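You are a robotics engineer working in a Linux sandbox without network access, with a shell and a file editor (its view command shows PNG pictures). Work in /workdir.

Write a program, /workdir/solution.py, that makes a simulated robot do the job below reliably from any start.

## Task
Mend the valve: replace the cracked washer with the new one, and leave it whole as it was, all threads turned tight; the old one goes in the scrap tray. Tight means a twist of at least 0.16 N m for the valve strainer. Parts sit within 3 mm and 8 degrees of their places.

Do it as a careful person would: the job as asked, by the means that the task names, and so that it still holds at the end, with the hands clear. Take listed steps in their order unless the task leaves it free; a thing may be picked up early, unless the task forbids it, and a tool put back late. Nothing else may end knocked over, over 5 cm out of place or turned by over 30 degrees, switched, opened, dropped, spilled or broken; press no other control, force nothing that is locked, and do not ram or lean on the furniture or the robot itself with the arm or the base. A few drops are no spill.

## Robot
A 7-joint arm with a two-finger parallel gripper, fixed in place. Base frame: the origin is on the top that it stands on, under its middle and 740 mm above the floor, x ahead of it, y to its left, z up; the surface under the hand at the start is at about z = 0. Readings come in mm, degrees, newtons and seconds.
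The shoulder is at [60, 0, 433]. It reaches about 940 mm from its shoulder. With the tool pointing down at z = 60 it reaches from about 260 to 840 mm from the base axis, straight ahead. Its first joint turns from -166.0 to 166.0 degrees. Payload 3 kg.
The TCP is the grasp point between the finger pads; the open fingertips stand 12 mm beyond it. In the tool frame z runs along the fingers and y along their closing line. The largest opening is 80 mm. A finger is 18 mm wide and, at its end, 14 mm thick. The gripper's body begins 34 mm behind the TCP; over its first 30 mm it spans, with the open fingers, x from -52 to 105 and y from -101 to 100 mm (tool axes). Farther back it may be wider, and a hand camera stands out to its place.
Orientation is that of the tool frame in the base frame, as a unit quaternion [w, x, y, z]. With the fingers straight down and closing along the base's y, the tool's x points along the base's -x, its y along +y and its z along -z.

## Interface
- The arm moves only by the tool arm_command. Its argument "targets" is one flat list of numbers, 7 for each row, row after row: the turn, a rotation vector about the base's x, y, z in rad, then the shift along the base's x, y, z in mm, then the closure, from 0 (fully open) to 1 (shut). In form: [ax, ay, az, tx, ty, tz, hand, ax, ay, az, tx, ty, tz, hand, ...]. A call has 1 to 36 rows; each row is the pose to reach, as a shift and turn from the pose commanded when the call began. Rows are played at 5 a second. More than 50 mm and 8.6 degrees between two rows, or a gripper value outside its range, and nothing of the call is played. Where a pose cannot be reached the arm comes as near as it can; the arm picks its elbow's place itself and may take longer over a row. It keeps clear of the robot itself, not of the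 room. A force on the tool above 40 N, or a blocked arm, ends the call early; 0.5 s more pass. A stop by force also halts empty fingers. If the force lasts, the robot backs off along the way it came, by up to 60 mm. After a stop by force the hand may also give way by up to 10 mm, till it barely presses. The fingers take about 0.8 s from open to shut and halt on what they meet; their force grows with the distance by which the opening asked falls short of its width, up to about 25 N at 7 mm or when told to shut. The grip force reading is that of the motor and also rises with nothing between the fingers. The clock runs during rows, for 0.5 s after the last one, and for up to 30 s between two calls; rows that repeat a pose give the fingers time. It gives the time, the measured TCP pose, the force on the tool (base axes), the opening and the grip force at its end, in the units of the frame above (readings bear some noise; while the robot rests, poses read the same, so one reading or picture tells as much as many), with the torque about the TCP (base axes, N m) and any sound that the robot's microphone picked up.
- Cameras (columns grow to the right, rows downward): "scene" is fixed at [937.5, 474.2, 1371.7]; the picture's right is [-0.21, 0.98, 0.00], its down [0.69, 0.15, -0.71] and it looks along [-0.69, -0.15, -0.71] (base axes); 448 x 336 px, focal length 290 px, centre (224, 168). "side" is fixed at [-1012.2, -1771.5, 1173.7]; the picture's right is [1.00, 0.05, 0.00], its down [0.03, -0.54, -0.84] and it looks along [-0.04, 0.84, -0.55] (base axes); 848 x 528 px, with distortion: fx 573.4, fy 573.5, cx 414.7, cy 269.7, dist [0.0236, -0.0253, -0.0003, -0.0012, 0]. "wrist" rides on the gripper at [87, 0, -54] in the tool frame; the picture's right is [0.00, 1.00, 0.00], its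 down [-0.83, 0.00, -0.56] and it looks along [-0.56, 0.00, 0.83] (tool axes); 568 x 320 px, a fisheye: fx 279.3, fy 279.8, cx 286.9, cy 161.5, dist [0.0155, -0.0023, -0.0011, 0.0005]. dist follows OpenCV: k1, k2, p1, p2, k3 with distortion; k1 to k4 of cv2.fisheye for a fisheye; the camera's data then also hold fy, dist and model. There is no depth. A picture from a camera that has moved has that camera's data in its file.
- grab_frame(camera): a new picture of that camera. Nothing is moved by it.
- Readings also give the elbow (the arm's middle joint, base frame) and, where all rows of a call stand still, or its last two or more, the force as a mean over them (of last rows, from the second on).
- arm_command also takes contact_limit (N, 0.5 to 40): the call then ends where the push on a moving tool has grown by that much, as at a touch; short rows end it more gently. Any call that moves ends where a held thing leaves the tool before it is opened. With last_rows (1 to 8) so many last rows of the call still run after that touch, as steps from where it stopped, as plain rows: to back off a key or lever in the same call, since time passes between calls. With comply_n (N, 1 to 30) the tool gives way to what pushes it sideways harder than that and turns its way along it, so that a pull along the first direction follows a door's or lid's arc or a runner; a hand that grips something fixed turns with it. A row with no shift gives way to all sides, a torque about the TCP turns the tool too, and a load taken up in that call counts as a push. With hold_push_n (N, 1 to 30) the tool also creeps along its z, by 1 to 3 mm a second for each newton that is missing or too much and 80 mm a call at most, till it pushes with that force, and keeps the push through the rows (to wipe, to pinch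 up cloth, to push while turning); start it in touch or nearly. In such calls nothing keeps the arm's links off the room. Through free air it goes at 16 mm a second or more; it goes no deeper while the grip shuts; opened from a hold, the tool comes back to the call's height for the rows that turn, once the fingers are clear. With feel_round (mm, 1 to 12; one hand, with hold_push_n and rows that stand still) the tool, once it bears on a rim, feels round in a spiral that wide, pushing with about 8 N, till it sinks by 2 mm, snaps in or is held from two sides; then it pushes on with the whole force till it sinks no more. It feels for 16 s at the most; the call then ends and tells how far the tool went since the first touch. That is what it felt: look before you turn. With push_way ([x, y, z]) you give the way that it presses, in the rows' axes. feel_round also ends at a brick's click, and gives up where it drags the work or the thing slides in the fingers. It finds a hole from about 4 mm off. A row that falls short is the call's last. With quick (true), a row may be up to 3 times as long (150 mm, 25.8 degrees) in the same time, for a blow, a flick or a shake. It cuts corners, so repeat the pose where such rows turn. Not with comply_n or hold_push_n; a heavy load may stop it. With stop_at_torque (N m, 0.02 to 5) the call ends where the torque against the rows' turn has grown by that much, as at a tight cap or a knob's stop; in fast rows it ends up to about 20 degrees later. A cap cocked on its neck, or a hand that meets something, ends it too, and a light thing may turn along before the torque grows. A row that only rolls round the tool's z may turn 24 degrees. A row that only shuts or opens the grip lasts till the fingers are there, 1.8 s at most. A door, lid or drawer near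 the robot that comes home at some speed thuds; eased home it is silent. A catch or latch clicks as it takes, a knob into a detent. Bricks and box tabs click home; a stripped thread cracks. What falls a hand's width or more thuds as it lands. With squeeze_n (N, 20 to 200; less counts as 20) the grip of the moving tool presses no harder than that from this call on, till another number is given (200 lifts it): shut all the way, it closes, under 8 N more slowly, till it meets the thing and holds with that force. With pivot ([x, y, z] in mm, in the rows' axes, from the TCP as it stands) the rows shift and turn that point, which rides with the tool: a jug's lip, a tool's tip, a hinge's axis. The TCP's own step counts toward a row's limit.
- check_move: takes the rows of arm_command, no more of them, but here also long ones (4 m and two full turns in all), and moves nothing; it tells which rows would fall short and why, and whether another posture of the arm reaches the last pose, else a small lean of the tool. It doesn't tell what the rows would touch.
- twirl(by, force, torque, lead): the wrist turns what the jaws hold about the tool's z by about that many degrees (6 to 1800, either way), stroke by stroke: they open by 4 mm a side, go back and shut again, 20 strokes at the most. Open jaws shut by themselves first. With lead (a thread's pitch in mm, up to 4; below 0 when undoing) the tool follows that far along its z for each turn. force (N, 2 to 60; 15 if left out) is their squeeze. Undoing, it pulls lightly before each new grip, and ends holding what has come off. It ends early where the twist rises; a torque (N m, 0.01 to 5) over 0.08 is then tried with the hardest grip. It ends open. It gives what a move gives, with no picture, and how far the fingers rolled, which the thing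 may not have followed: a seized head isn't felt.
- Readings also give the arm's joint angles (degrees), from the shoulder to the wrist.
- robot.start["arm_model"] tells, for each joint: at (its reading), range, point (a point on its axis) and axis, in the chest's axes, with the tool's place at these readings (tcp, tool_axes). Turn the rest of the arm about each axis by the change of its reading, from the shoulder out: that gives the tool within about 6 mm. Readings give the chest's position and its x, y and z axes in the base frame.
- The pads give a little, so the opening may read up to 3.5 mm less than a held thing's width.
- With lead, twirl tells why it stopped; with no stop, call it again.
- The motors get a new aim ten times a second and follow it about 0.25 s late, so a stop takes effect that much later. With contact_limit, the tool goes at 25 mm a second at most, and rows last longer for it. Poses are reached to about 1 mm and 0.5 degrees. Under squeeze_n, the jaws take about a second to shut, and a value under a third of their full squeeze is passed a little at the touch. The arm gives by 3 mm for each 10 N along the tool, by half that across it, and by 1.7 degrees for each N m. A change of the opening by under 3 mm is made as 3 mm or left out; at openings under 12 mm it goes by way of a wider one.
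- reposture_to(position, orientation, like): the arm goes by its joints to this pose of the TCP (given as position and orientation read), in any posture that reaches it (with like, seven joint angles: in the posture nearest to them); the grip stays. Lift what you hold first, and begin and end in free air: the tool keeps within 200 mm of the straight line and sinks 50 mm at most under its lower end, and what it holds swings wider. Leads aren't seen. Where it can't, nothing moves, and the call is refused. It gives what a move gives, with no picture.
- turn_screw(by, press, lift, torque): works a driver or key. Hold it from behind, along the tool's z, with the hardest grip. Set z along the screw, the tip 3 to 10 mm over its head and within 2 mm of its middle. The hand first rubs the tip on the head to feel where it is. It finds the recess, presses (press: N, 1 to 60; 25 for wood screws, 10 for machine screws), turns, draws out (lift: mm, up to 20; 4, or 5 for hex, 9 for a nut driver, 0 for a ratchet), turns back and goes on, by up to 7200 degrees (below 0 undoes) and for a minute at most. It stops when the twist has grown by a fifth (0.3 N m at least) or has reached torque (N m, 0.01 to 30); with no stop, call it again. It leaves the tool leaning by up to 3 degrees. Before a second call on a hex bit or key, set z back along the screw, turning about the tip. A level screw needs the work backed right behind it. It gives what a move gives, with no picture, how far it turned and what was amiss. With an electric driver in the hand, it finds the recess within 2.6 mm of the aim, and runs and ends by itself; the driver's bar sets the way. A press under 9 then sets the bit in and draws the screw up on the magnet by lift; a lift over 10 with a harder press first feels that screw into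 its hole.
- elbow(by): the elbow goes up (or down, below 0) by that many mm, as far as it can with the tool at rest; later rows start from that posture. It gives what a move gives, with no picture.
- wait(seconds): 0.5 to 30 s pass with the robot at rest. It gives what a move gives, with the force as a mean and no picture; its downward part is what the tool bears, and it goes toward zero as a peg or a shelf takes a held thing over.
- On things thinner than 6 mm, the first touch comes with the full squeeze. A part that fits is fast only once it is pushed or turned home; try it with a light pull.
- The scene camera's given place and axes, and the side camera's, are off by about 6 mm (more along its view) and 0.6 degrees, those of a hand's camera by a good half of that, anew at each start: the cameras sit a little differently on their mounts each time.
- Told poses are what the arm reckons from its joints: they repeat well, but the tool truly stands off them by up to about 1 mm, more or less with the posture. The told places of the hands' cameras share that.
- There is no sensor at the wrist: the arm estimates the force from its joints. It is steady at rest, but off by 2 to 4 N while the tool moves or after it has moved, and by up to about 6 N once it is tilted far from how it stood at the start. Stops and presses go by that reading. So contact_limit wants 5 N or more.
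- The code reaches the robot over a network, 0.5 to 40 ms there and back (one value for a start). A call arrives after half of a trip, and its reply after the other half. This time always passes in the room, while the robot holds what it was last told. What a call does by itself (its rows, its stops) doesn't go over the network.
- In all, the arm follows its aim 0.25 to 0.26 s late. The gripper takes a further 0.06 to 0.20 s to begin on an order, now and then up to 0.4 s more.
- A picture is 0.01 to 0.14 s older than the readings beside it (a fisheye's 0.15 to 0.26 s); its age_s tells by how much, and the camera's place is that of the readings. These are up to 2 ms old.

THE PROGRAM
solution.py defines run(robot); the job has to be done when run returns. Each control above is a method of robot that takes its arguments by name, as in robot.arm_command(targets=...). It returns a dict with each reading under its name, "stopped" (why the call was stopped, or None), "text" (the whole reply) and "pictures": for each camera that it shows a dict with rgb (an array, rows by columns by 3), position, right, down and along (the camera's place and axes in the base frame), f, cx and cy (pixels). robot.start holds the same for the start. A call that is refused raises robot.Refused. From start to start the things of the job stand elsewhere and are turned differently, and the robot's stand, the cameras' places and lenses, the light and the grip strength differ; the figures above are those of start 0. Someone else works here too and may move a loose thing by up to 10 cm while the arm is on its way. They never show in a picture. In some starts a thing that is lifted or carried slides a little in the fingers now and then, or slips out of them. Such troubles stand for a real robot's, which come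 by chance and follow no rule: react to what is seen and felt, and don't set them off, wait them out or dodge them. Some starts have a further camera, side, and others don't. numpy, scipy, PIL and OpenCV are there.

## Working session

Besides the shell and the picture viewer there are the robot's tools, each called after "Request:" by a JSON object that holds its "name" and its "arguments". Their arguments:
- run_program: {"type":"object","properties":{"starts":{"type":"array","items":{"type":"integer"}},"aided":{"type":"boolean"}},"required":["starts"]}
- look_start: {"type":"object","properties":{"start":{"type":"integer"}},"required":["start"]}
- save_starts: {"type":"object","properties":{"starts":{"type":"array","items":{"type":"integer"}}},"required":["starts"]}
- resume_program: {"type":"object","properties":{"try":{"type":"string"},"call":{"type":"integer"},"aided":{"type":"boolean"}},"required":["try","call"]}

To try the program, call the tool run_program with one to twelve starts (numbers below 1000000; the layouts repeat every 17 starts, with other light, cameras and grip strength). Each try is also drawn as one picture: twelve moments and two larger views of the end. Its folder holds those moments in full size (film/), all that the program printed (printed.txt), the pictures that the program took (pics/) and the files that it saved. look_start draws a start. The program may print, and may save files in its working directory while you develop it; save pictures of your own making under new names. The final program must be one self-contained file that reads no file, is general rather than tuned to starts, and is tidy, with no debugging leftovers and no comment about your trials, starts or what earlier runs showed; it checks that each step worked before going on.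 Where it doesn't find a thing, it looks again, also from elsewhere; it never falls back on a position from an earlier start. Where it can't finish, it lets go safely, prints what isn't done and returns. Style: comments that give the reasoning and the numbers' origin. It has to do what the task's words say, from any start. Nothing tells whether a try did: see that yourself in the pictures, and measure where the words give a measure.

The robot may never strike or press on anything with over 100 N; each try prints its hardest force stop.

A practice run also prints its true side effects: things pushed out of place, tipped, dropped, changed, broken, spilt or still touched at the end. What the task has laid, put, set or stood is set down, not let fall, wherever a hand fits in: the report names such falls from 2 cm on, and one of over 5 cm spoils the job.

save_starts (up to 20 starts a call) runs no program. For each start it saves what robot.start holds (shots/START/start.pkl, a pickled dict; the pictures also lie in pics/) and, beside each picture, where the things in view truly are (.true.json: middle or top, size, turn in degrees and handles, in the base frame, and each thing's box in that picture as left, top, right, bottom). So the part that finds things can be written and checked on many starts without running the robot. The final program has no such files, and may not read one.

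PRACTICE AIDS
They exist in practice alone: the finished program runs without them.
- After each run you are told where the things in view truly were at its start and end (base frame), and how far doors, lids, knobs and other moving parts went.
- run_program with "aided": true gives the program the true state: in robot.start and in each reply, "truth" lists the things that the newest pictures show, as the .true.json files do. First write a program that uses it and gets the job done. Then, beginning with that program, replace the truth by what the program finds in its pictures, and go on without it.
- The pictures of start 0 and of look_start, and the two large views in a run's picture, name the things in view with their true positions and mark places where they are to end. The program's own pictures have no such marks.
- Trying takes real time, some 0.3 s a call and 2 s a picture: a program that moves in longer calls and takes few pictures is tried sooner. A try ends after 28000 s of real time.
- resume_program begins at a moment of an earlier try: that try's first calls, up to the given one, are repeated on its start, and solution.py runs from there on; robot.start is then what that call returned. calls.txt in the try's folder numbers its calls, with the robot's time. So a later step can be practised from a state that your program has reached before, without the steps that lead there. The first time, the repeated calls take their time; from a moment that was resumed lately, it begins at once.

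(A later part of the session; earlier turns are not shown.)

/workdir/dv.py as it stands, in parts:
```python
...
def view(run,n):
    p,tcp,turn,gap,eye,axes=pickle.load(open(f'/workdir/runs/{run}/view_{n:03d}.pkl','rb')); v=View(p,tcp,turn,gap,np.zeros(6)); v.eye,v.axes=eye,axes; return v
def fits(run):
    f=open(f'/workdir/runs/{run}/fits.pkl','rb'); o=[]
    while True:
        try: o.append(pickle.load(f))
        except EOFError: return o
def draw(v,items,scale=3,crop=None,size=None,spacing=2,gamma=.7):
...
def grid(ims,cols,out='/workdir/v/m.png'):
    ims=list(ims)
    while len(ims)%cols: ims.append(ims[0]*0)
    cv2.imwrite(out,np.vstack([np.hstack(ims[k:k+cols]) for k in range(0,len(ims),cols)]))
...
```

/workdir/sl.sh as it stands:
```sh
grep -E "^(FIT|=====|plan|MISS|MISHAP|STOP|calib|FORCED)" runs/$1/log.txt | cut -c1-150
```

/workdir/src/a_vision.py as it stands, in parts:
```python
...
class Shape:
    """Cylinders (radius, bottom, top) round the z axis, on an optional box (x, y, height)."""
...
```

```bash
cd /workdir && sed -n '401,$p' src/d_job.py
```

```text
        options = []
        for attitude in product(TWISTS, np.linspace(pitch, 0, 1 + int(abs(pitch) / 4)), [roll]):
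            tilt = np.degrees(np.arccos(np.clip(orientation(point, attitude)[2] @ axis, -1, 1)))
            cost = 0.6 * tilt + 0.02 * abs(attitude[0] - liked)
            options.append(Option(cost, self.carrying(point, attitude), attitude, hand.gap + 12))
        return self.choose(options, self.obstacles_over(point + 3 * UP)).attitude

    def free_spot(self, part):
        """A place on the bare table near the valve where the hand can work on every thing."""
        spots = self.table[(np.abs(apart(self.table, SHOULDER) - 480) < 160) & (self.floor(self.table) == 0)]
        points = self.obstacles()
        distances = cdist(spots[:, :2], points[:, :2])
        # The gripper's body reaches out 110 mm, from 45 mm over the table on.
        tall = (points[:, 2] > 40) | ((part.shape.height > 40) & (points[:, 2] > 5))
        cramped = np.maximum(np.where(tall, 125, 60) - distances, 0).max(1)
        # Where the bare table ends may be its edge, over which a part that slips could roll.
        exposed = np.maximum(130 - distances[:, points[:, 2] == 0], 0).max(1, initial=0)
        return spots[np.argmin(8 * cramped + exposed + apart(spots, self.valve.pose))]

    def let_go(self):
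        hand = self.hand
        hand.part.placed = True
        hand.open(min(hand.width + 12, 80))

    def set_down(self, spot):
        hand, part = self.hand, self.hand.part
        attitude = self.standing_attitude(spot)
        self.travel(self.carrying(spot + 28 * UP, attitude), attitude)
        hand.look()
        attitude = self.standing_attitude(spot)
        self.travel(self.carrying(spot + 15 * UP, attitude), attitude)
        z = self.carrying(spot, attitude)[2] - 0.5
        if not hand.feel_to(z) and hand.aim[2] > z + 7:
            self.clutter = np.r_[self.clutter, [spot]]
            raise Mishap(f"something lies where the {part.name} was to stand")
        self.let_go()
        hand.move(hand.aim + 35 * UP, step=15)

    def park(self, part):
        self.set_down(self.free_spot(part))

    def scrap(self, part):
        self.locate(self.tray)
        self.set_down(at(self.tray.pose, self.tray.floor))

    def held_well(self, part):
        """Whether the grasp is fit for threading. Only the spring has play enough for a leaning hand."""
        pitch, roll = upright_angles(frames(self.hand.grasp)[:, 2])
        overlap = 12 - part.shape.cloud(self.hand.grasp)[:, 2].min()
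        return overlap > 3 and abs(roll) < 8 and (-48 < pitch < 80 if part is self.spring else abs(pitch) < 15)

    def fit(self, part):
        """Threads the held part over the stem and leaves it on its seat, else parks it for a new grip."""
        hand = self.hand
        # After two tries by sight it feels around. The pictures are least sure along their view.
        for ahead, aside in ((0, 0), (0, 0), (1, 0), (-1, 0), (0, 1), (0, -1), (2, 0), (-2, 0)):
            if not self.held_well(part):
                break
            self.locate(self.valve)
            if not self.held_well(part):
                break
            attitude = self.standing_attitude(self.valve.pose[:3] + part.seat * UP)
            forward = heading(azimuth(self.valve.pose) + attitude[0])
            axis = self.valve.pose[:3] + part.play * (ahead * forward + aside * np.cross(UP, forward))
            touch = self.carrying(axis + STEM_TOP * UP, attitude)
            seated = touch[2] - STEM_TOP + part.seat
            self.travel(touch + 7 * UP, attitude)
            if part is self.strainer:
                # Its thread takes it 6 mm over its seat; off centre it stands on the neck, 12 mm over.
                hand.feel_to(seated + 5)
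                threaded = hand.aim[2] < seated + 8.5
            else:
                threaded = hand.feel_to(touch[2] - 6, step=1.5, force=5)
                if threaded:
                    # With the TCP 34 mm under the stem's top the palm would meet it.
                    hand.feel_to(max(seated + 0.3, axis[2] + STEM_TOP - 32.5), force=8)
            if threaded:
                self.let_go()
                self.restack(part, True)
                if part is self.strainer:
                    self.screw()
                hand.move(at(hand.aim, self.travel_height()), step=15)
                return
            log("MISS", part.name, loud=True)  #dev
            hand.feel_to(touch[2] + 8, step=5, force=10)
        self.park(part)

    def unscrew(self):
        """Turns the strainer back, stroke by stroke, till a light pull lifts it."""
        hand, strainer, axis = self.hand, self.strainer, self.hand.aim
        self.tight = False
        for _ in range(10):
            hand.move(at(axis, hand.aim[2]), (-50, 0, 0))
            hand.grip(strainer, strainer.width)
            hand.move(hand.aim + LEAD * 210 / 360 * UP, (160, 0, 0))
            if strainer.pose[2] > strainer.seat + 5:
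                start = hand.aim
                if hand.try_move(start + 12 * UP, step=2, contact_limit=8):
                    return
                hand.move(start)
            hand.open(strainer.width + 14)
        raise Mishap("the strainer doesn't come off")

    def screw(self):
        """Runs the strainer down its three turns of thread and tightens it."""
        hand, strainer = self.hand, self.strainer
        seated = self.valve.pose[:3] + (strainer.seat + strainer.hold) * UP
        # Long strokes stop short of the seat, since the loose valve would turn along at 0.5 N m.
        for _ in range(4):
            hand.move(at(seated, hand.aim[2]), (150, 0, 0))
            hand.grip(strainer, strainer.width)
            free = hand.try_move(hand.aim - LEAD * 220 / 360 * UP, (-70, 0, 0), stop_at_torque=0.35)
            self.let_go()
            if not free:
                break
        # 0.3 N m is the 0.16 asked for plus the reading's error. It is tight for sure once that
        # torque comes again without the fingers rolling any farther.
        for _ in range(6):
            hand.move(seated, (60, 0, 0))
            reply = hand.twirl(by=500, force=20, lead=LEAD, torque=0.3)
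            if "torque asked" in reply["text"] and abs(reply["fingers rolled"]) < 30:
                self.tight = True
                return
        raise Mishap("the strainer doesn't come tight")

    # The steps.

    def transfer(self, part, deliver, arrived):
        """Brings a part to its place, until a look at it shows that it has arrived."""
        for _ in range(14):
            log("=====", part.name, deliver.__name__)  #dev
            try:
                if not self.hand.part:
                    self.locate(part)
                    if arrived(part):
                        return
                    self.pick(part)
                deliver(part)
            except Mishap as mishap:
                print(f"Trying again: {mishap}.")
                log("MISHAP", mishap)  #dev
                self.back_off()
                if not self.hand.part and not part.placed:
                    self.note_fall(part)
        raise CannotFinish(f"the {part.name} didn't get to its place")

    def note_fall(self, part):
        """The first place to look for a part that slipped is straight below."""
        self.restack(part, False)
        below = at(part.middle, part.seat if self.on_valve(part) else self.floor(part.middle[None])[0])
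        part.pose = pose_at(below)

    def back_off(self):
        hand = self.hand
        # Fingers that are shut on the stem, or on a strainer still in its thread, would lift the valve.
        if hand.closure == 1 and hand.part in (None, *self.stack):
            hand.open(np.clip(hand.gap + 12, 30, 80))
        hand.try_move(at(hand.aim, max(hand.aim[2] + 10, self.travel_height())), tuple(hand.coordinates()[3:]), step=15)

    def parked(self, part):
        return part not in self.stack and not self.floor(part.middle[None])[0]

    def scrapped(self, part):
        # One that slipped into the tray is set down anew, unless the fingers can't get at it.
        tries = sum(np.linalg.norm(middle - part.middle) < 20 for middle, _ in self.failed_grasps)
        return self.tray.covers(part.middle[None], -8)[0] and (part.placed or tries >= 2)

    def seated(self, part):
        in_place = part in self.stack and abs(part.pose[2] - self.valve.pose[2] - part.seat) < 2 and tilt_of(part.pose) < 6
        return in_place and part.placed and (self.tight or part is not self.strainer)

    def steps(self):
        """In the leaflet's order: what each does, its part, how it is delivered and how checked."""
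        return [("take off the strainer", self.strainer, self.park, self.parked),
                ("take off the spring", self.spring, self.park, self.parked),
                ("take off the poppet", self.poppet, self.park, self.parked),
                ("scrap the cracked washer", self.old_washer, self.scrap, self.scrapped),
                ("fit the new washer", self.new_washer, self.fit, self.seated),
                ("refit the poppet", self.poppet, self.fit, self.seated),
                ("refit the spring", self.spring, self.fit, self.seated),
                ("screw the strainer tight", self.strainer, self.fit, self.seated)]

    def withdraw(self):
        """Sets down what the hand still holds, and takes the hand clear."""
        try:
            if self.hand.part:
                self.park(self.hand.part)
        except Mishap as mishap:
            print(f"While letting go: {mishap}.")
        self.back_off()
        self.hand.try_move(at(self.hand.aim, max(self.hand.aim[2], 300)))


def run(robot):
    job = Job(robot)
    steps = job.steps()
    try:
        job.survey()
        while steps:
            job.transfer(*steps[0][1:])
            del steps[0]
        print("The valve is mended.")
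    except (CannotFinish, Mishap, robot.Refused) as trouble:
        print(f"Stopped: {trouble}. Not done: {', '.join(step[0] for step in steps)}.")
        log("STOPPED", trouble)  #dev
    job.withdraw()
```

```bash
cd /workdir && ls runs | tail -20 && sh sl.sh 016_start6 | sed -E 's/ +/ /g' | head -90
```

```text
010_start2
010_start3
010_start4
010_start5
010_start6
010_start7
011_start0
012_start0
012_start1
013_start2
013_start3
013_start4
013_start5
014_start0
015_start2
015_start3
016_start6
016_start7
016_start8
016_start9
FIT 0 valve 0.64 [ 493.3 -181.63 1.02] tilt 0.0 ['grey'] mid [ 493.3 -181.6 66.5] OK
FIT 7 valve 0.62 [ 506.38 -178.94 2.92] tilt 0.0 ['grey'] mid [ 506.4 -178.9 68.4] OK
FIT 8 valve 0.65 [ 504.98 -179.74 3.91] tilt 0.0 ['grey'] mid [ 505. -179.7 69.4] OK
FIT 9 valve 0.79 [ 494.79 -186.51 3.62] tilt 0.0 ['grey'] mid [ 494.8 -186.5 69.1] OK
FIT 10 valve 0.78 [ 494.62 -174.59 3.8 ] tilt 0.0 ['grey'] mid [ 494.6 -174.6 69.2] OK
FIT 11 valve 0.78 [ 493. -185.15 4.04] tilt 0.0 ['grey'] mid [ 493. -185.2 69.5] OK
calibrated [1.16 1.86 6.5 ] [-0.21 1.07 -1.18] [ 498.24 -180.25 0. 0. 0. 1.65] [0.58 0.64 0.78 0.77 0.78]
FIT 1 dish 0.79 [379.02 -42.63 -0.06] tilt 0.0 ['blue'] mid [379. -42.6 4.9] OK
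FIT 3 dish 0.88 [368. -38.64 -0.96] tilt 0.0 ['blue'] mid [368. -38.6 4. ] OK
FIT 5 dish 0.89 [367.9 -42.19 -1.63] tilt 0.0 ['blue'] mid [367.9 -42.2 3.4] OK
FIT 1 scrap tray 0.95 [ 601.87 -294.69 -1.73] tilt 0.0 ['dark'] mid [ 601.9 -294.7 10.8] OK
FIT 3 scrap tray 0.96 [ 598.41 -291.29 -2.14] tilt 0.0 ['dark'] mid [ 598.4 -291.3 10.4] OK
FIT 5 scrap tray 0.56 [ 170.42 -512.46 0.05] tilt 0.0 ['red'] mid [ 170.4 -512.5 12.5] no
===== strainer park
plan 0.0 0.0 [ 498.24 -180.25 160. ] [30 0 0] 79.9 0
FIT 12 valve 0.81 [ 498.39 -180.17 -0.28] tilt 0.0 ['grey'] mid [ 498.4 -180.2 65.2] OK
FIT 12 strainer 0.73 [ 498.13 -180.21 57.42] tilt 0.23 ['grey'] mid [ 498.3 -180.2 94. ] OK
plan 0.04 0.04 [ 498.34 -180.24 112.42] [30 0 0] 62.0 0
plan 0.0 0.0 [ 332.89 -270.16 53.89] [30. 0.06 0. ] 62.3 0
FORCED DROP strainer [ 332.89 -270.16 199.9 ] row 19 of 20 valve off 188.38
MISHAP the strainer isn't in the fingers
===== strainer park
plan 0.0 0.0 [ 332.87 -270.6 118.2 ] [30 0 0] 72.1 0
FIT 13 strainer 0.15 [ 344.12 -279.24 25.81] tilt 90.06 ['grey'] mid [ 354.2 -244.1 25.8] no
plan 4.0 4.0 [ 332.87 -270.6 200. ] [30 10 0] 80.0 0
FIT 14 valve 0.36 [ 594.06 -290.19 0.2 ] tilt 0.0 ['grey'] mid [ 594.1 -290.2 62.5] no
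FIT 14 strainer 0.31 [ 445.24 -153.52 26.65] tilt 24.08 ['grey'] mid [ 445.6 -168.4 60.1] no
plan 4.0 4.0 [ 332.87 -270.6 200. ] [170 10 0] 80.0 0
FIT 15 valve 0.56 [ 496.03 -178.59 -0.37] tilt 0.0 ['grey'] mid [ 496. -178.6 61.9] OK
FIT 15 strainer 0.44 [ 333.5 -240.66 4.87] tilt 17.25 ['grey'] mid [ 334.7 -251.4 39.8] OK
plan 0.0 0.0 [ 334.65 -251.45 121.42] [30 0 0] 72.1 0
FIT 16 strainer 0.18 [ 346.56 -258.9 25.81] tilt 90.14 ['grey'] mid [ 357.8 -224.1 25.7] no
plan 4.0 4.0 [ 332.87 -270.6 200. ] [-70 10 0] 80.0 0
FIT 17 valve 0.4 [ 594.95 -295.51 0.56] tilt 0.0 ['grey'] mid [ 594.9 -295.5 62.9] no
FIT 17 strainer 0.49 [ 468.8 -213.84 26.75] tilt 20.61 ['grey'] mid [ 457. -208.7 61. ] OK
plan 0.0 0.0 [ 457.01 -208.66 142.6 ] [30 0 0] 72.1 0
FIT 18 valve 0.66 [ 498.22 -179.76 -0.64] tilt 0.0 ['grey'] mid [ 498.2 -179.8 61.7] OK
FIT 18 strainer 0.33 [ 499.06 -181.15 28.99] tilt 21.11 ['brass'] mid [ 485.9 -180.3 63.1] no
plan 4.0 4.0 [ 532.87 -270.6 200. ] [30 10 0] 80.0 0
FIT 19 valve 0.74 [ 496.7 -181.36 1.99] tilt 0.0 ['grey'] mid [ 496.7 -181.4 64.3] OK
FIT 19 strainer 0.42 [ 501. -165.05 22.04] tilt 19.41 ['brass'] mid [ 501.4 -177.2 56.6] no
plan 4.0 4.0 [432.87 -97.39 200. ] [30 10 0] 80.0 0
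FIT 20 valve 0.69 [ 500.42 -178.66 -1.33] tilt 0.0 ['grey'] mid [ 500.4 -178.7 61. ] OK
FIT 20 strainer 0.42 [ 593.71 -263.1 29.8 ] tilt 90.07 ['grey'] mid [ 565.2 -286.1 29.8] OK
plan 0.0 0.0 [ 565.25 -286.11 111.35] [30 0 0] 72.1 0
FIT 21 scrap tray 0.91 [ 597.98 -295.8 -3.85] tilt 0.0 ['dark'] mid [ 598. -295.8 8.6] OK
FIT 21 strainer 0.34 [ 561.42 -302.54 12.43] tilt 19.49 ['grey'] mid [ 550.2 -297.6 46.9] no
plan 4.0 4.0 [ 321.38 -147.25 200. ] [30 10 0] 80.0 0
FIT 22 valve 0.6 [ 500.61 -177.31 -1.21] tilt 0.0 ['grey'] mid [ 500.6 -177.3 61.1] OK
FIT 22 strainer 0.41 [358.1 -98.76 8.09] tilt 21.74 ['blue'] mid [ 344.7 -100.7 42.1] no
plan 4.0 4.0 [ 138.01 -289.68 200. ] [30 10 0] 80.0 0
FIT 23 valve 0.53 [ 500.17 -173.92 0.41] tilt 0.0 ['grey'] mid [ 500.2 -173.9 62.7] OK
FIT 23 strainer 0.39 [ 314.28 -476.84 25.81] tilt 89.5 ['grey'] mid [ 288.6 -503. 26.1] no
plan 4.0 4.0 [ 232.87 -443.8 200. ] [30 10 0] 80.0 0
FIT 24 valve 0.37 [ 499.41 -177.18 -0.43] tilt 0.0 ['grey'] mid [ 499.4 -177.2 61.9] no
FIT 24 strainer 0.41 [ 320.61 -251.25 25.76] tilt 89.83 ['grey'] mid [ 308.5 -216.7 25.9] OK
plan 0.0 0.0 [ 308.46 -216.72 107.47] [30 0 0] 72.1 0
FIT 25 strainer 0.23 [ 325.15 -252.1 25.77] tilt 90.26 ['grey'] mid [ 314. -217.2 25.6] no
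plan 4.0 4.0 [ 432.87 -443.8 200. ] [30 10 0] 80.0 0
FIT 26 valve 0.61 [ 495.8 -180.05 0.9 ] tilt 0.0 ['grey'] mid [ 495.8 -180. 63.2] OK
FIT 26 strainer 0.34 [ 322.87 -523.72 7.6 ] tilt 23.15 ['red'] mid [ 323. -509.3 41.3] no
plan 4.0 4.0 [ 332.87 -270.6 200. ] [110 10 0] 80.0 0
FIT 27 valve 0.55 [ 498.24 -176.35 -0.4 ] tilt 0.0 ['grey'] mid [ 498.2 -176.4 61.9] OK
FIT 27 strainer 0.31 [ 349.53 -112.43 15.17] tilt 23.74 ['blue'] mid [ 343.5 -125.9 48.7] no
plan 4.0 4.0 [ 332.87 -270.6 200. ] [-20 10 0] 80.0 0
FIT 28 valve 0.64 [ 499.21 -177.65 -0.97] tilt 0.0 ['grey'] mid [ 499.2 -177.7 61.3] OK
FIT 28 strainer 0.33 [ 498.98 -177.66 26.2 ] tilt 18.39 ['brass'] mid [ 487.4 -177. 60.9] no
MISHAP the arm doesn't reach there
===== strainer park
plan 0.0 0.0 [ 308.46 -216.72 118.2 ] [30 0 0] 72.1 0
FIT 29 strainer 0.27 [ 326.27 -249.74 25.8 ] tilt 90.15 ['grey'] mid [ 308.2 -217.9 25.7] no
plan 4.0 4.0 [ 308.46 -216.72 200. ] [30 10 0] 80.0 0
FIT 30 valve 0.56 [ 500.95 -176.68 -0.85] tilt 0.0 ['grey'] mid [ 500.9 -176.7 61.5] OK
FIT 30 strainer 0.34 [ 496.69 -176.07 18.7 ] tilt 0.09 ['brass'] mid [ 496.6 -176. 55.3] no
plan 4.0 4.0 [ 308.46 -216.72 200. ] [170 10 0] 80.0 0
FIT 31 valve 0.51 [ 496.96 -177.74 0.17] tilt 0.0 ['grey'] mid [ 497. -177.7 62.5] OK
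FIT 31 strainer 0.35 [ 494.47 -186.37 91.9 ] tilt 179.99 ['brass'] mid [ 494.5 -186.4 55.3] no
MISHAP the arm doesn't reach there
===== strainer park
plan 0.0 0.0 [ 308.46 -216.72 118.2 ] [30 0 0] 72.1 0
FIT 32 strainer 0.25 [ 294.37 -171.67 25.78] tilt 90.23 ['grey'] mid [ 306.9 -206. 25.6] no
plan 4.0 4.0 [ 308.46 -216.72 200. ] [30 10 0] 80.0 0
FIT 33 valve 0.57 [ 500.45 -176.91 -1.02] tilt 0.0 ['grey'] mid [ 500.4 -176.9 61.3] OK
FIT 33 strainer 0.38 [ 497.25 -176.25 18.7 ] tilt 0.19 ['brass'] mid [ 497.4 -176.2 55.3] no
plan 4.0 4.0 [ 308.46 -216.72 200. ] [170 10 0] 80.0 0
FIT 34 valve 0.56 [ 496.82 -177.76 0.14] tilt 0.0 ['grey'] mid [ 496.8 -177.8 62.4] OK
FIT 34 strainer 0.34 [ 493.1 -186.82 91.9 ] tilt 179.91 ['brass'] mid [ 493.2 -186.9 55.3] no
MISHAP the arm doesn't reach there
===== strainer park
plan 0.0 0.0 [ 308.46 -216.72 118.2 ] [30 0 0] 72.1 0
```

```bash
cd /workdir && cat dv.py; grep TRUTH runs/016_start6/log.txt | sed -n '14,30p' | grep -o "valve strainer [^;]*"; python dv.py f 016_start6 13 14 15 24 25 29
```

```text
import pickle,glob,numpy as np,cv2,time,sys,os
for f in sorted(glob.glob('/workdir/src/[a-d]_*.py')): exec(compile(''.join(l if not l.rstrip().endswith('#dev') else '\n' for l in open(f)),f,'exec'))
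np.set_printoptions(precision=2,suppress=True,linewidth=170)
def view(run,n):
    p,tcp,turn,gap,eye,axes=pickle.load(open(f'/workdir/runs/{run}/view_{n:03d}.pkl','rb')); v=View(p,tcp,turn,gap,np.zeros(6)); v.eye,v.axes=eye,axes; return v
def fits(run):
    f=open(f'/workdir/runs/{run}/fits.pkl','rb'); o=[]
    while True:
        try: o.append(pickle.load(f))
        except EOFError: return o
def draw(v,items,scale=3,crop=None,size=None,spacing=2,gamma=.7):
    im=(255*(v.rgb[:,:,::-1]/255)**gamma).astype(np.uint8); pts=[]
    for sh,po in items:
        _,px,_,seen=v.outline(sh,po[None],spacing); pts.append(px[0][seen[0]])
    if size:
        c=(pts[-1].min(0)+pts[-1].max(0))/2 if pts and len(pts[-1]) else np.array([284,190]); crop=(int(c[0]-size[0]/2),int(c[1]-size[1]/2),*size)
    pts=np.concatenate(pts) if pts else np.zeros((0,2))
    x,y,w,h=crop or (0,0,568,320)
    im=cv2.warpAffine(im,np.array([[scale,0,-x*scale],[0,scale,-y*scale]],float),(int(w*scale),int(h*scale)),flags=cv2.INTER_CUBIC)
    for q in pts: cv2.circle(im,tuple(int(round(k*16)) for k in (q-(x,y))*scale),10,(0,255,0),-1,cv2.LINE_AA,4)
    return im
def grid(ims,cols,out='/workdir/v/m.png'):
    ims=list(ims)
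    while len(ims)%cols: ims.append(ims[0]*0)
    cv2.imwrite(out,np.vstack([np.hstack(ims[k:k+cols]) for k in range(0,len(ims),cols)]))
def mapim(run):
    c,ps,e=pickle.load(open(f'/workdir/runs/{run}/map.pkl','rb')); im=np.full((450,450,3),255,np.uint8); o=ps[0][:2]
    px=lambda p:(int(225-(p[1]-o[1])/2),int(225-(p[0]-o[0])/2))
    for p in c[np.argsort(c[:,2])]: cv2.circle(im,px(p),2,(200,200,200) if p[2]<1 else (255-min(255,int(p[2])),0,min(255,int(p[2]))),-1)
    for p,r in zip(ps,(28,33,27)): cv2.circle(im,px(p),r,(0,160,0),1)
    cv2.circle(im,px((60,0)),170,(0,200,200),1); cv2.circle(im,px((60,0)),300,(0,200,200),1)
    for n,name,cy,box,pose,sc in fits(run):
        if name in('strainer','spring','poppet') and sc>.45: cv2.circle(im,px(pose),int(cy[0][0]/2),(0,0,0),1)
    cv2.putText(im,run,(3,14),0,.5,(0,0,0)); return cv2.rectangle(im,(0,0),(449,449),(0,0,0))
if __name__=='__main__':
    if sys.argv[1]=='map': grid([mapim(r) for r in sys.argv[2:]],min(4,len(sys.argv)-2))
    else:
        run=sys.argv[2]; F=fits(run); ims=[]
        for n in map(int,sys.argv[3:]):
            its=[(Shape(cy,box),po) for k,name,cy,box,po,sc in F if k==n]
            im=draw(view(run,n),its,3,size=(130,150)) if sys.argv[1]=='z' else draw(view(run,n),its,1.3,spacing=4)
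            ims.append(cv2.putText(im,str(n),(3,20),0,.7,(0,0,255),2))
        grid(ims,min(len(ims),4 if sys.argv[1]=='z' else 2))
valve strainer [313.0, -219.0, 26.0] 90
valve strainer [313.0, -219.0, 26.0] 90
valve strainer [313.0, -219.0, 26.0] 90
valve strainer [313.0, -219.0, 26.0] 90
valve strainer [313.0, -219.0, 26.0] 90
valve strainer [313.0, -219.0, 26.0] 90
valve strainer [313.0, -219.0, 26.0] 90
valve strainer [313.0, -219.0, 26.0] 90
valve strainer [313.0, -219.0, 26.0] 90
valve strainer [313.0, -219.0, 26.0] 90
valve strainer [313.0, -219.0, 26.0] 90
valve strainer [313.0, -219.0, 26.0] 90
valve strainer [313.0, -219.0, 26.0] 90
valve strainer [313.0, -219.0, 26.0] 90
valve strainer [313.0, -219.0, 26.0] 90
valve strainer [313.0, -219.0, 26.0] 90
valve strainer [313.0, -219.0, 26.0] 90
```

View /workdir/v/m.png

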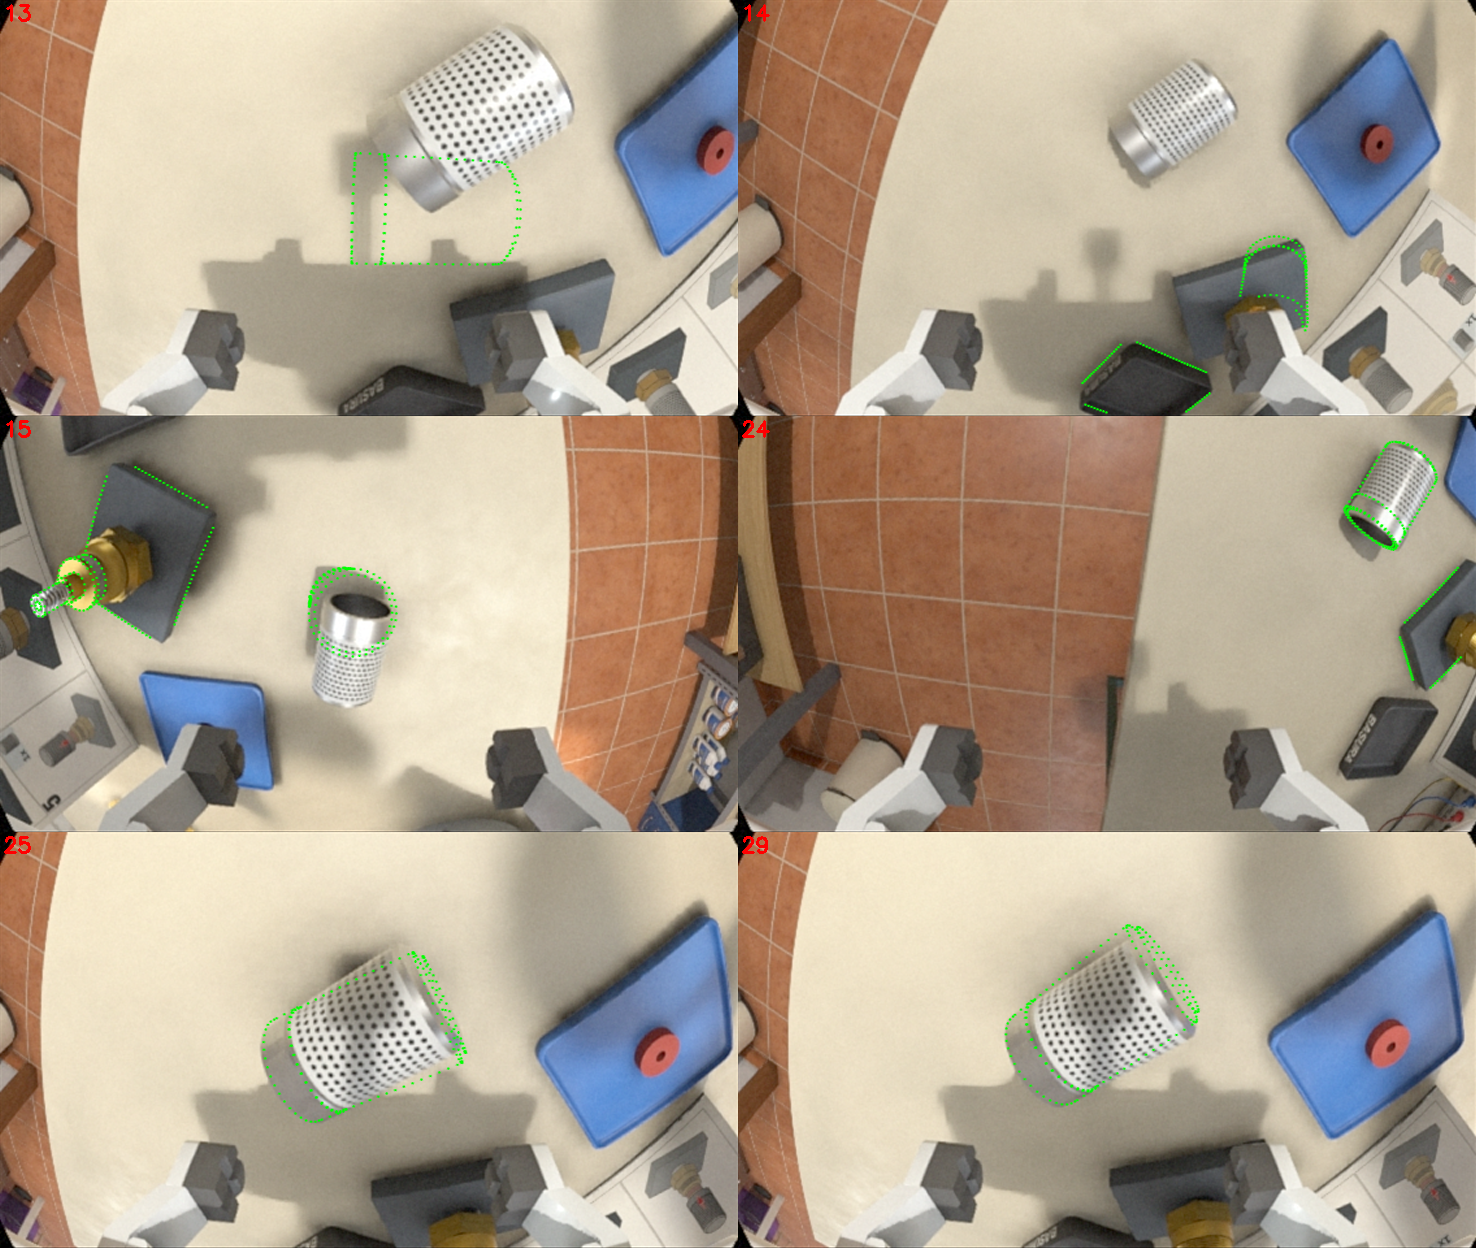

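```bash
cd /workdir && sh sl.sh 016_start7 | sed -E 's/ +/ /g' | awk '/FORCED DROP spring/{p=1} p' | grep -v "^plan" | cut -c1-125 | head -50; grep TRUTH runs/016_start7/log.txt | tail -3
```

```text
FORCED DROP spring [ 139.66 -487.77 158.67] row 1 of 6 valve off 56.01
MISHAP the spring isn't in the fingers
===== spring park
FIT 20 spring 0.33 [ 109.03 -512.4 6.51] tilt 90.0 ['grey'] mid [ 120.7 -509.7 6.5] no
FIT 21 valve 0.68 [ 167.91 -438.97 0.02] tilt 0.0 ['brass'] mid [ 167.9 -439. 62.3] OK
FIT 21 spring 0.66 [ 146.06 -480.02 17.7 ] tilt 0.19 ['coiled'] mid [ 146. -480. 29.7] OK
FIT 22 valve 0.73 [ 168.12 -439.38 -0.34] tilt 0.0 ['grey'] mid [ 168.1 -439.4 61.9] OK
FIT 22 spring 0.56 [ 146.12 -481.05 17.7 ] tilt 0.1 ['coiled'] mid [ 146.1 -481.1 29.7] OK
FIT 23 valve 0.7 [ 168.19 -439.28 -0.35] tilt 0.0 ['grey'] mid [ 168.2 -439.3 61.9] OK
FIT 23 spring 0.55 [ 145.64 -480.18 17.79] tilt 0.27 ['coiled', 'coiled'] mid [ 145.6 -480.2 29.8] OK
FIT 24 held spring 0.28 [ 61.48 -577.23 29.97] tilt 0.1 [-0.12 0.42 -1.85] [0. 0.]
===== spring park
FIT 25 spring 0.47 [ 61. -577.63 -0.99] tilt 0.03 ['coiled'] mid [ 61. -577.6 11. ] OK
===== poppet park
FIT 26 valve 0.72 [ 168.22 -439.12 -0.49] tilt 0.0 ['grey'] mid [ 168.2 -439.1 61.8] OK
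FIT 26 poppet 0.56 [ 167.92 -439.42 84.2 ] tilt 0.23 ['brass'] mid [ 167.9 -439.4 92.2] OK
FIT 27 held poppet 0.62 [ 77.1 -323.54 28.03] tilt 0.52 [-0.52 -0.13 -0.53] [0. 0.]
===== poppet park
FIT 28 poppet 0.76 [ 77.37 -322.74 -0.07] tilt 0.21 ['brass'] mid [ 77.4 -322.8 7.9] OK
===== cracked washer scrap
FIT 29 valve 0.77 [ 168.24 -439.27 -0.28] tilt 0.0 ['grey'] mid [ 168.2 -439.3 62. ] OK
FIT 29 cracked washer 0.57 [ 168.04 -439.61 75.29] tilt 0.15 ['grey'] mid [ 168.1 -439.6 79.8] OK
FIT 30 held cracked washer 0.49 [ 189.89 -599.08 147.17] tilt 0.36 [ 0.89 0.23 -0.27] [0. 0.]
FIT 30 scrap tray 0.96 [ 189.44 -600.04 -2.67] tilt 0.0 ['dark'] mid [ 189.4 -600. 9.8] OK
FORCED DROP cracked washer [ 189.75 -600.32 77.64] row 2 of 4 valve off 162.48
MISHAP the cracked washer isn't in the fingers
===== cracked washer scrap
FIT 31 scrap tray 0.95 [ 189.38 -600.71 -2.19] tilt 0.0 ['dark'] mid [ 189.4 -600.7 10.3] OK
FIT 31 cracked washer 0.84 [ 187.87 -599.98 3.94] tilt 0.25 ['grey'] mid [ 187.9 -600. 8.4] OK
FIT 32 scrap tray 0.87 [ 189.41 -601.09 -2.12] tilt 0.0 ['dark'] mid [ 189.4 -601.1 10.4] OK
FIT 32 cracked washer 0.85 [ 188.16 -600.04 3.7 ] tilt 0.13 ['grey', 'grey'] mid [ 188.2 -600.1 8.2] OK
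FIT 33 held cracked washer 0.6 [ 189.3 -600.97 147.74] tilt 0.37 [ 0.13 0.29 -0.25] [0. 0.]
FIT 33 scrap tray 0.96 [ 189.53 -599.88 -2.37] tilt 0.0 ['dark'] mid [ 189.5 -599.9 10.1] OK
FIT 34 held cracked washer 0.66 [ 189.32 -600.07 31.98] tilt 0.33 [ 0.32 -0.27 0.26] [0. 0.]
===== cracked washer scrap
FIT 35 scrap tray 0.92 [ 189.51 -600.77 -1.86] tilt 0.0 ['dark'] mid [ 189.5 -600.8 10.6] OK
FIT 35 cracked washer 0.83 [ 190. -599.38 3.94] tilt 0.24 ['grey'] mid [ 190. -599.4 8.4] OK
===== new washer fit
FIT 36 dish 0.89 [ 189.74 -240.9 -1.86] tilt 0.0 ['blue'] mid [ 189.7 -240.9 3.1] OK
FIT 36 new washer 0.89 [ 189.2 -240.76 3.94] tilt 0.17 ['red'] mid [ 189.2 -240.8 8.4] OK
FIT 37 held new washer 0.74 [ 168.62 -439.79 148.08] tilt 0.71 [-0.64 0.15 0.16] [0. 0.]
FIT 37 valve 0.71 [ 168.39 -439.01 -0.44] tilt 0.0 ['grey'] mid [ 168.4 -439. 61.8] OK
FORCED DROP new washer [ 167.75 -438.47 103.31] row 9 of 14 valve off 0.83
MISHAP the new washer isn't in the fingers
===== new washer fit
FIT 38 valve 0.6 [ 168.29 -439.05 -0.3 ] tilt 0.0 ['grey'] mid [ 168.3 -439. 62. ] OK
FIT 38 new washer 0.58 [ 168.45 -439.47 75.28] tilt 0.22 ['red'] mid [ 168.5 -439.5 79.8] OK
FIT 39 valve 0.67 [ 167.82 -439.23 -0.19] tilt 0.0 ['grey'] mid [ 167.8 -439.2 62.1] OK
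FIT 39 new washer 0.61 [ 168.3 -439.43 75.41] tilt 0.17 ['red', 'red'] mid [ 168.3 -439.4 79.9] OK
FIT 40 held new washer 0.73 [ 167.18 -438.92 147.11] tilt 0.4 [ 0.3 0.05 -0.1 ] [0. 0.]
TRUTH new washer [169.0, -440.0, 81.0] 0; valve poppet [169.0, -439.0, 93.0] 0; valve strainer [-11.0, -449.0, 37.0] 0; cracked washer [191.0, -600.0, 9.0] 0
TRUTH new washer [169.0, -440.0, 81.0] 0; valve poppet [169.0, -439.0, 93.0] 0; valve strainer [-11.0, -449.0, 37.0] 0; cracked washer [191.0, -600.0, 9.0] 0
TRUTH new washer [169.0, -440.0, 81.0] 0; valve spring [137.0, -514.0, 6.0] 90; valve strainer [-11.0, -449.0, 37.0] 0; cracked washer [191.0, -600.0, 9.0] 0
```

```bash
cd /workdir && sh sl.sh 016_start7 | sed -E 's/ +/ /g' | awk '/FORCED DROP spring/{p++} p>=2' | grep -v "^plan" | grep -v "FIT [0-9]* valve" | cut -c1-125 | head -30; sh sl.sh 016_start8 | sed -E 's/ +/ /g' | awk '/FORCED DROP poppet/{p++} p>=1' | grep -v "FIT [0-9]* valve"| cut -c1-125 | head -50
```

```text
FORCED DROP spring [ 123.4 -558.45 160. ] row 3 of 8 valve off 128.32
MISHAP the spring isn't in the fingers
===== spring fit
FIT 52 spring 0.49 [ 123.84 -517.29 6.5 ] tilt 89.8 ['coiled'] mid [ 135.5 -514.5 6.5] OK
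FIT 53 spring 0.23 [ 148.19 -511.06 6.45] tilt 90.14 ['coiled', 'coiled'] mid [ 136.5 -513.8 6.4] no
FIT 54 spring 0.41 [ 168.92 -382.52 25.2 ] tilt 90.1 ['grey'] mid [ 158.7 -376.2 25.2] no
FIT 54 spring 0.39 [ 148.06 -509.84 6.5 ] tilt 90.0 ['coiled'] mid [ 136.6 -513.5 6.5] OK
FIT 55 spring 0.36 [ 170.01 -508.83 25.2 ] tilt 90.03 ['grey'] mid [ 175.8 -498.3 25.2] no
FIT 56 spring 0.26 [ 198.57 -525.42 6.5 ] tilt 89.99 ['grey'] mid [ 201.9 -513.9 6.5] no
FIT 57 scrap tray 0.15 [ 179.55 -596.01 0. ] tilt 0.0 ['dark'] mid [ 179.6 -596. 12.5] no
FIT 57 spring 0.26 [ 125.69 -559.9 6.51] tilt 90.01 ['grey'] mid [ 131.8 -570.2 6.5] no
FIT 58 spring 0.41 [ 241.43 -410.85 6.51] tilt 89.97 ['grey'] mid [ 231. -404.9 6.5] no
FIT 58 spring 0.33 [ 178.65 -346.67 -1. ] tilt 0.07 ['coiled'] mid [ 178.7 -346.7 11. ] OK
FIT 59 spring 0.37 [ 167.25 -319.14 6.5 ] tilt 89.85 ['coiled'] mid [ 177.2 -312.4 6.5] OK
FIT 60 spring 0.14 [ 157.05 -303.63 10.48] tilt 90.09 ['blue', 'blue'] mid [ 145.1 -303.5 10.5] no
MISHAP the arm doesn't reach there
===== spring fit
FIT 61 spring 0.32 [ 152.91 -300.57 10.5 ] tilt 89.95 ['blue'] mid [ 142. -305.7 10.5] no
FIT 62 spring 0.43 [ 164.84 -503.82 25.2 ] tilt 89.86 ['grey'] mid [ 153.2 -506.8 25.2] no
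FIT 63 spring 0.39 [ 160.59 -365.34 25.2 ] tilt 90.07 ['grey'] mid [ 154.9 -375.9 25.2] no
MISHAP the arm doesn't reach there
===== spring fit
FIT 64 spring 0.36 [ 151. -294.93 5.21] tilt 21.46 ['blue'] mid [ 147.3 -292.6 16.4] no
FIT 65 spring 0.39 [ 148.48 -494.8 25.19] tilt 89.99 ['coiled'] mid [ 136.5 -495.4 25.2] OK
FIT 66 spring 0.44 [ 170.76 -507.99 25.2 ] tilt 90.01 ['grey'] mid [ 176.7 -497.6 25.2] no
FIT 66 spring 0.34 [ 146.36 -508.63 6.5 ] tilt 90.22 ['coiled'] mid [ 135.2 -513. 6.5] OK
FIT 67 spring 0.27 [ 146.01 -508.12 6.46] tilt 90.39 ['coiled', 'coiled'] mid [ 135. -512.9 6.4] no
FIT 68 spring 0.39 [ 160.73 -365.29 25.2 ] tilt 90.05 ['grey'] mid [ 155.1 -375.9 25.2] no
MISHAP the arm doesn't reach there
===== spring fit
FORCED DROP poppet [450.48 274.85 165.24] row 1 of 7 valve off 61.18
MISHAP the poppet isn't in the fingers
===== poppet park
plan 0.32 0.2 [457.48 338.97 70.45] [40 0 0] 36.8 0
FIT 21 poppet 0.31 [482.99 346.78 20.36] tilt 126.98 ['blue'] mid [483.6 353.1 15.6] no
plan 4.0 4.0 [457.48 338.97 200. ] [30 10 0] 80.0 0
FIT 22 poppet 0.73 [476.74 282.77 16.35] tilt 127.15 ['brass'] mid [475.7 289. 11.5] OK
plan 2.25 2.25 [475.7 289.02 119.05] [30 0 0] 36.8 0
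FIT 23 poppet 0.9 [476.53 281.98 16.34] tilt 127.18 ['brass'] mid [475.4 288.2 11.5] OK
plan 3.25 3.25 [475.44 288.22 119.04] [-20 0 0] 36.8 0
FIT 24 poppet 0.86 [476.63 282.31 16.19] tilt 127.4 ['brass', 'brass'] mid [475.6 288.5 11.4] OK
===== cracked washer scrap
plan 0.0 0.0 [435.6 215.51 160. ] [30 0 0] 36.8 0
FIT 25 cracked washer 0.59 [435.86 215.36 75.42] tilt 0.05 ['grey'] mid [435.9 215.4 79.9] OK
plan 3.6 3.6 [435.87 215.36 92.35] [30 0 0] 43.0 0
plan 0.0 0.0 [350.88 91.68 163.67] [30 0 0] 31.5 0
FIT 26 held cracked washer 0.47 [350.56 91.59 146.88] tilt 0.52 [ 0.3 0.04 -0.36] [0. 0.]
FIT 26 scrap tray 0.83 [350.47 95.4 -1.68] tilt 0.0 ['dark'] mid [350.5 95.4 10.8] OK
plan 0.0 0.0 [350.57 95.53 20.52] [30. -0.24 -0.17] 43.5 0
FIT 27 held cracked washer 0.54 [350.72 94.58 32.04] tilt 0.15 [ 0.25 -0.26 -0.06] [0. 0.]
plan 0.0 0.0 [350.53 95.88 20.46] [30. -0.31 -0.17] 43.5 0
===== cracked washer scrap
plan 0.0 0.0 [350.52 95.39 69.94] [30 0 0] 44.5 0
FIT 28 scrap tray 0.54 [348.71 93.2 -1.49] tilt 0.0 ['dark'] mid [348.7 93.2 11. ] OK
FIT 28 cracked washer 0.81 [350.43 95.6 3.94] tilt 0.17 ['grey'] mid [350.4 95.6 8.4] OK
===== new washer fit
plan 0.0 0.0 [556.73 361.61 70. ] [30 0 0] 44.5 0
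FIT 29 dish 0.94 [559.88 359.82 -1.99] tilt 0.0 ['blue'] mid [559.9 359.8 3. ] OK
FIT 29 new washer 0.94 [559.56 359.1 3.87] tilt 0.41 ['red'] mid [559.6 359.1 8.4] OK
plan 0.08 0.08 [559.59 359.14 17.37] [30 0 0] 43.0 0
plan 0.0 0.0 [435.58 215.57 161.74] [30 0 0] 28.3 0
FIT 30 held new washer 0.6 [435.35 215.78 146.83] tilt 0.6 [-0.67 0.14 1.15] [3. 0.]
plan 0.0 0.0 [435.39 215.06 90.28] [30. -0.68 -0.21] 40.3 0
===== new washer fit
plan 0.0 0.0 [435.45 215.34 160. ] [30 0 0] 44.9 0
FIT 31 new washer 0.63 [436. 214.46 75.47] tilt 0.09 ['red'] mid [436. 214.5 80. ] OK
===== poppet fit
plan 2.25 2.25 [475.56 288.53 118.86] [30 0 0] 44.9 0
FIT 32 poppet 0.89 [476.9 282.03 16.35] tilt 127.2 ['brass'] mid [475.8 288.3 11.5] OK
plan 3.25 3.25 [475.84 288.27 119.04] [-20 0 0] 44.9 0
FIT 33 poppet 0.86 [476.9 282.23 16.18] tilt 127.62 ['brass', 'brass'] mid [475.8 288.4 11.3] OK
plan 75.95 64.88 [477.21 293.31 16.42] [50 40 0] 45.0 0
MISHAP the way down to the poppet is blocked
===== poppet fit
plan 2.25 2.25 [475.82 288.43 115.45] [30 0 0] 44.9 0
FIT 34 poppet 0.88 [476.87 281.91 16.35] tilt 127.24 ['brass'] mid [475.8 288.1 11.5] OK
plan 3.25 3.25 [475.78 288.14 119.04] [-20 0 0] 44.9 0
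FIT 35 poppet 0.85 [476.89 282.26 16.15] tilt 127.55 ['brass', 'brass'] mid [475.8 288.5 11.3] OK
plan 86.04 74.92 [477.2 293.35 16.39] [50 40 0] 45.0 0
MISHAP the way down to the poppet is blocked
```

```bash
cd /workdir && cat > t19.py <<'E'
from dv import *
ims=[]
for run,ns in (('016_start7',(52,53,55,66)),('016_start8',(32,33))):
    F=fits(run)
    for n in ns:
        its=[(Shape(cy,box),po) for k,name,cy,box,po,sc in F if k==n]
        ims.append(cv2.putText(draw(view(run,n),its,1.3,spacing=4),str(n),(3,20),0,.7,(0,0,255),2))
grid(ims,2)
E
python t19.py; sh sl.sh 016_start8 | sed -E 's/ +/ /g' | awk '/poppet fit/{p++} p>=3' | grep -v "FIT [0-9]* valve"| grep -v "^plan [0-9]\.\|=====" | cut -c1-125 | head -60
```

```text
FIT 36 poppet 0.88 [476.93 281.65 16.36] tilt 127.2 ['brass'] mid [475.8 287.9 11.5] OK
FIT 37 poppet 0.85 [476.84 282.14 16.11] tilt 127.47 ['brass', 'brass'] mid [475.8 288.4 11.3] OK
plan 95.66 84.61 [477.17 293.24 16.36] [50 40 0] 45.0 0
MISHAP the way down to the poppet is blocked
FIT 38 poppet 0.87 [476.76 281.79 16.36] tilt 127.28 ['brass'] mid [475.5 288. 11.5] OK
FIT 39 poppet 0.85 [476.71 282.14 16.12] tilt 127.46 ['brass', 'brass'] mid [475.6 288.4 11.3] OK
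plan 96.02 70.81 [476.8 290.72 15.75] [50 20 0] 45.0 0
MISHAP the way down to the poppet is blocked
FIT 40 poppet 0.89 [476.76 281.95 16.35] tilt 127.2 ['brass'] mid [475.7 288.2 11.5] OK
FIT 41 poppet 0.85 [476.79 282.22 16.15] tilt 127.5 ['brass', 'brass'] mid [475.7 288.4 11.3] OK
plan 105.75 80.99 [476.86 290.79 15.78] [50 20 0] 45.0 0
MISHAP the way down to the poppet is blocked
FIT 42 poppet 0.87 [476.7 281.82 16.35] tilt 127.26 ['brass'] mid [475.5 288. 11.5] OK
FIT 43 poppet 0.85 [476.74 282.05 16.21] tilt 127.49 ['brass', 'brass'] mid [475.6 288.3 11.4] OK
plan 105.86 94.95 [477.05 293.15 16.46] [50 40 0] 45.0 0
MISHAP the way down to the poppet is blocked
FIT 44 poppet 0.89 [476.83 282.01 16.35] tilt 127.15 ['brass'] mid [475.7 288.2 11.5] OK
FIT 45 poppet 0.83 [476.77 282.08 16.24] tilt 127.59 ['brass', 'brass'] mid [475.7 288.3 11.4] OK
plan 113.24 60.87 [477.84 281.4 18.7 ] [-100 -20 0] 45.0 0
MISHAP the way down to the poppet is blocked
FIT 46 poppet 0.89 [476.76 282.02 16.35] tilt 127.18 ['brass'] mid [475.7 288.3 11.5] OK
FIT 47 poppet 0.86 [476.74 282.21 16.18] tilt 127.67 ['brass', 'brass'] mid [475.7 288.4 11.3] OK
plan 115.8 90.87 [476.82 290.77 15.78] [50 20 0] 45.0 0
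MISHAP the way down to the poppet is blocked
FIT 48 poppet 0.89 [477.07 282.23 16.35] tilt 127.19 ['brass'] mid [476. 288.5 11.5] OK
FIT 49 poppet 0.86 [476.91 282.28 16.22] tilt 127.5 ['brass', 'brass'] mid [475.9 288.5 11.4] OK
plan 115.69 104.61 [477.24 293.38 16.47] [50 40 0] 45.0 0
MISHAP the way down to the poppet is blocked
FIT 50 poppet 0.89 [476.83 281.84 16.35] tilt 127.17 ['brass'] mid [475.7 288.1 11.5] OK
FIT 51 poppet 0.85 [476.86 282.07 16.18] tilt 127.35 ['brass', 'brass'] mid [476. 288.3 11.4] OK
plan 120.32 78.45 [476.64 284.5 21.55] [90 40 0] 45.0 0
MISHAP the way down to the poppet is blocked
FIT 52 poppet 0.89 [476.79 282.05 16.36] tilt 127.24 ['brass'] mid [475.6 288.3 11.6] OK
FIT 53 poppet 0.86 [476.7 282.45 16.1 ] tilt 127.43 ['brass', 'brass'] mid [475.6 288.7 11.3] OK
plan 124.56 100.75 [476.78 291.03 15.73] [50 20 0] 45.0 0
MISHAP the way down to the poppet is blocked
FIT 54 poppet 0.88 [476.89 281.87 16.35] tilt 127.19 ['brass'] mid [475.8 288.1 11.5] OK
FIT 55 poppet 0.85 [476.85 282.18 16.11] tilt 127.55 ['brass', 'brass'] mid [475.8 288.4 11.3] OK
plan 123.85 70.9 [477.92 281.5 18.57] [-100 -20 0] 45.0 0
MISHAP the way down to the poppet is blocked
FIT 56 poppet 0.9 [476.68 281.92 16.35] tilt 127.25 ['brass'] mid [475.4 288.1 11.5] OK
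FIT 57 poppet 0.84 [476.59 282.31 16.1 ] tilt 127.47 ['brass', 'brass'] mid [475.5 288.5 11.3] OK
plan 126.05 114.89 [476.89 293.41 16.36] [50 40 0] 45.0 0
MISHAP the way down to the poppet is blocked
FIT 58 poppet 0.88 [476.73 281.99 16.35] tilt 127.12 ['brass'] mid [475.6 288.2 11.6] OK
FIT 59 poppet 0.85 [476.74 282.25 16.15] tilt 127.5 ['brass', 'brass'] mid [475.6 288.5 11.3] OK
plan 127.71 63.79 [478.36 280.36 14.08] [-100 0 0] 45.0 0
MISHAP the way down to the poppet is blocked
STOPPED the poppet didn't get to its place
```

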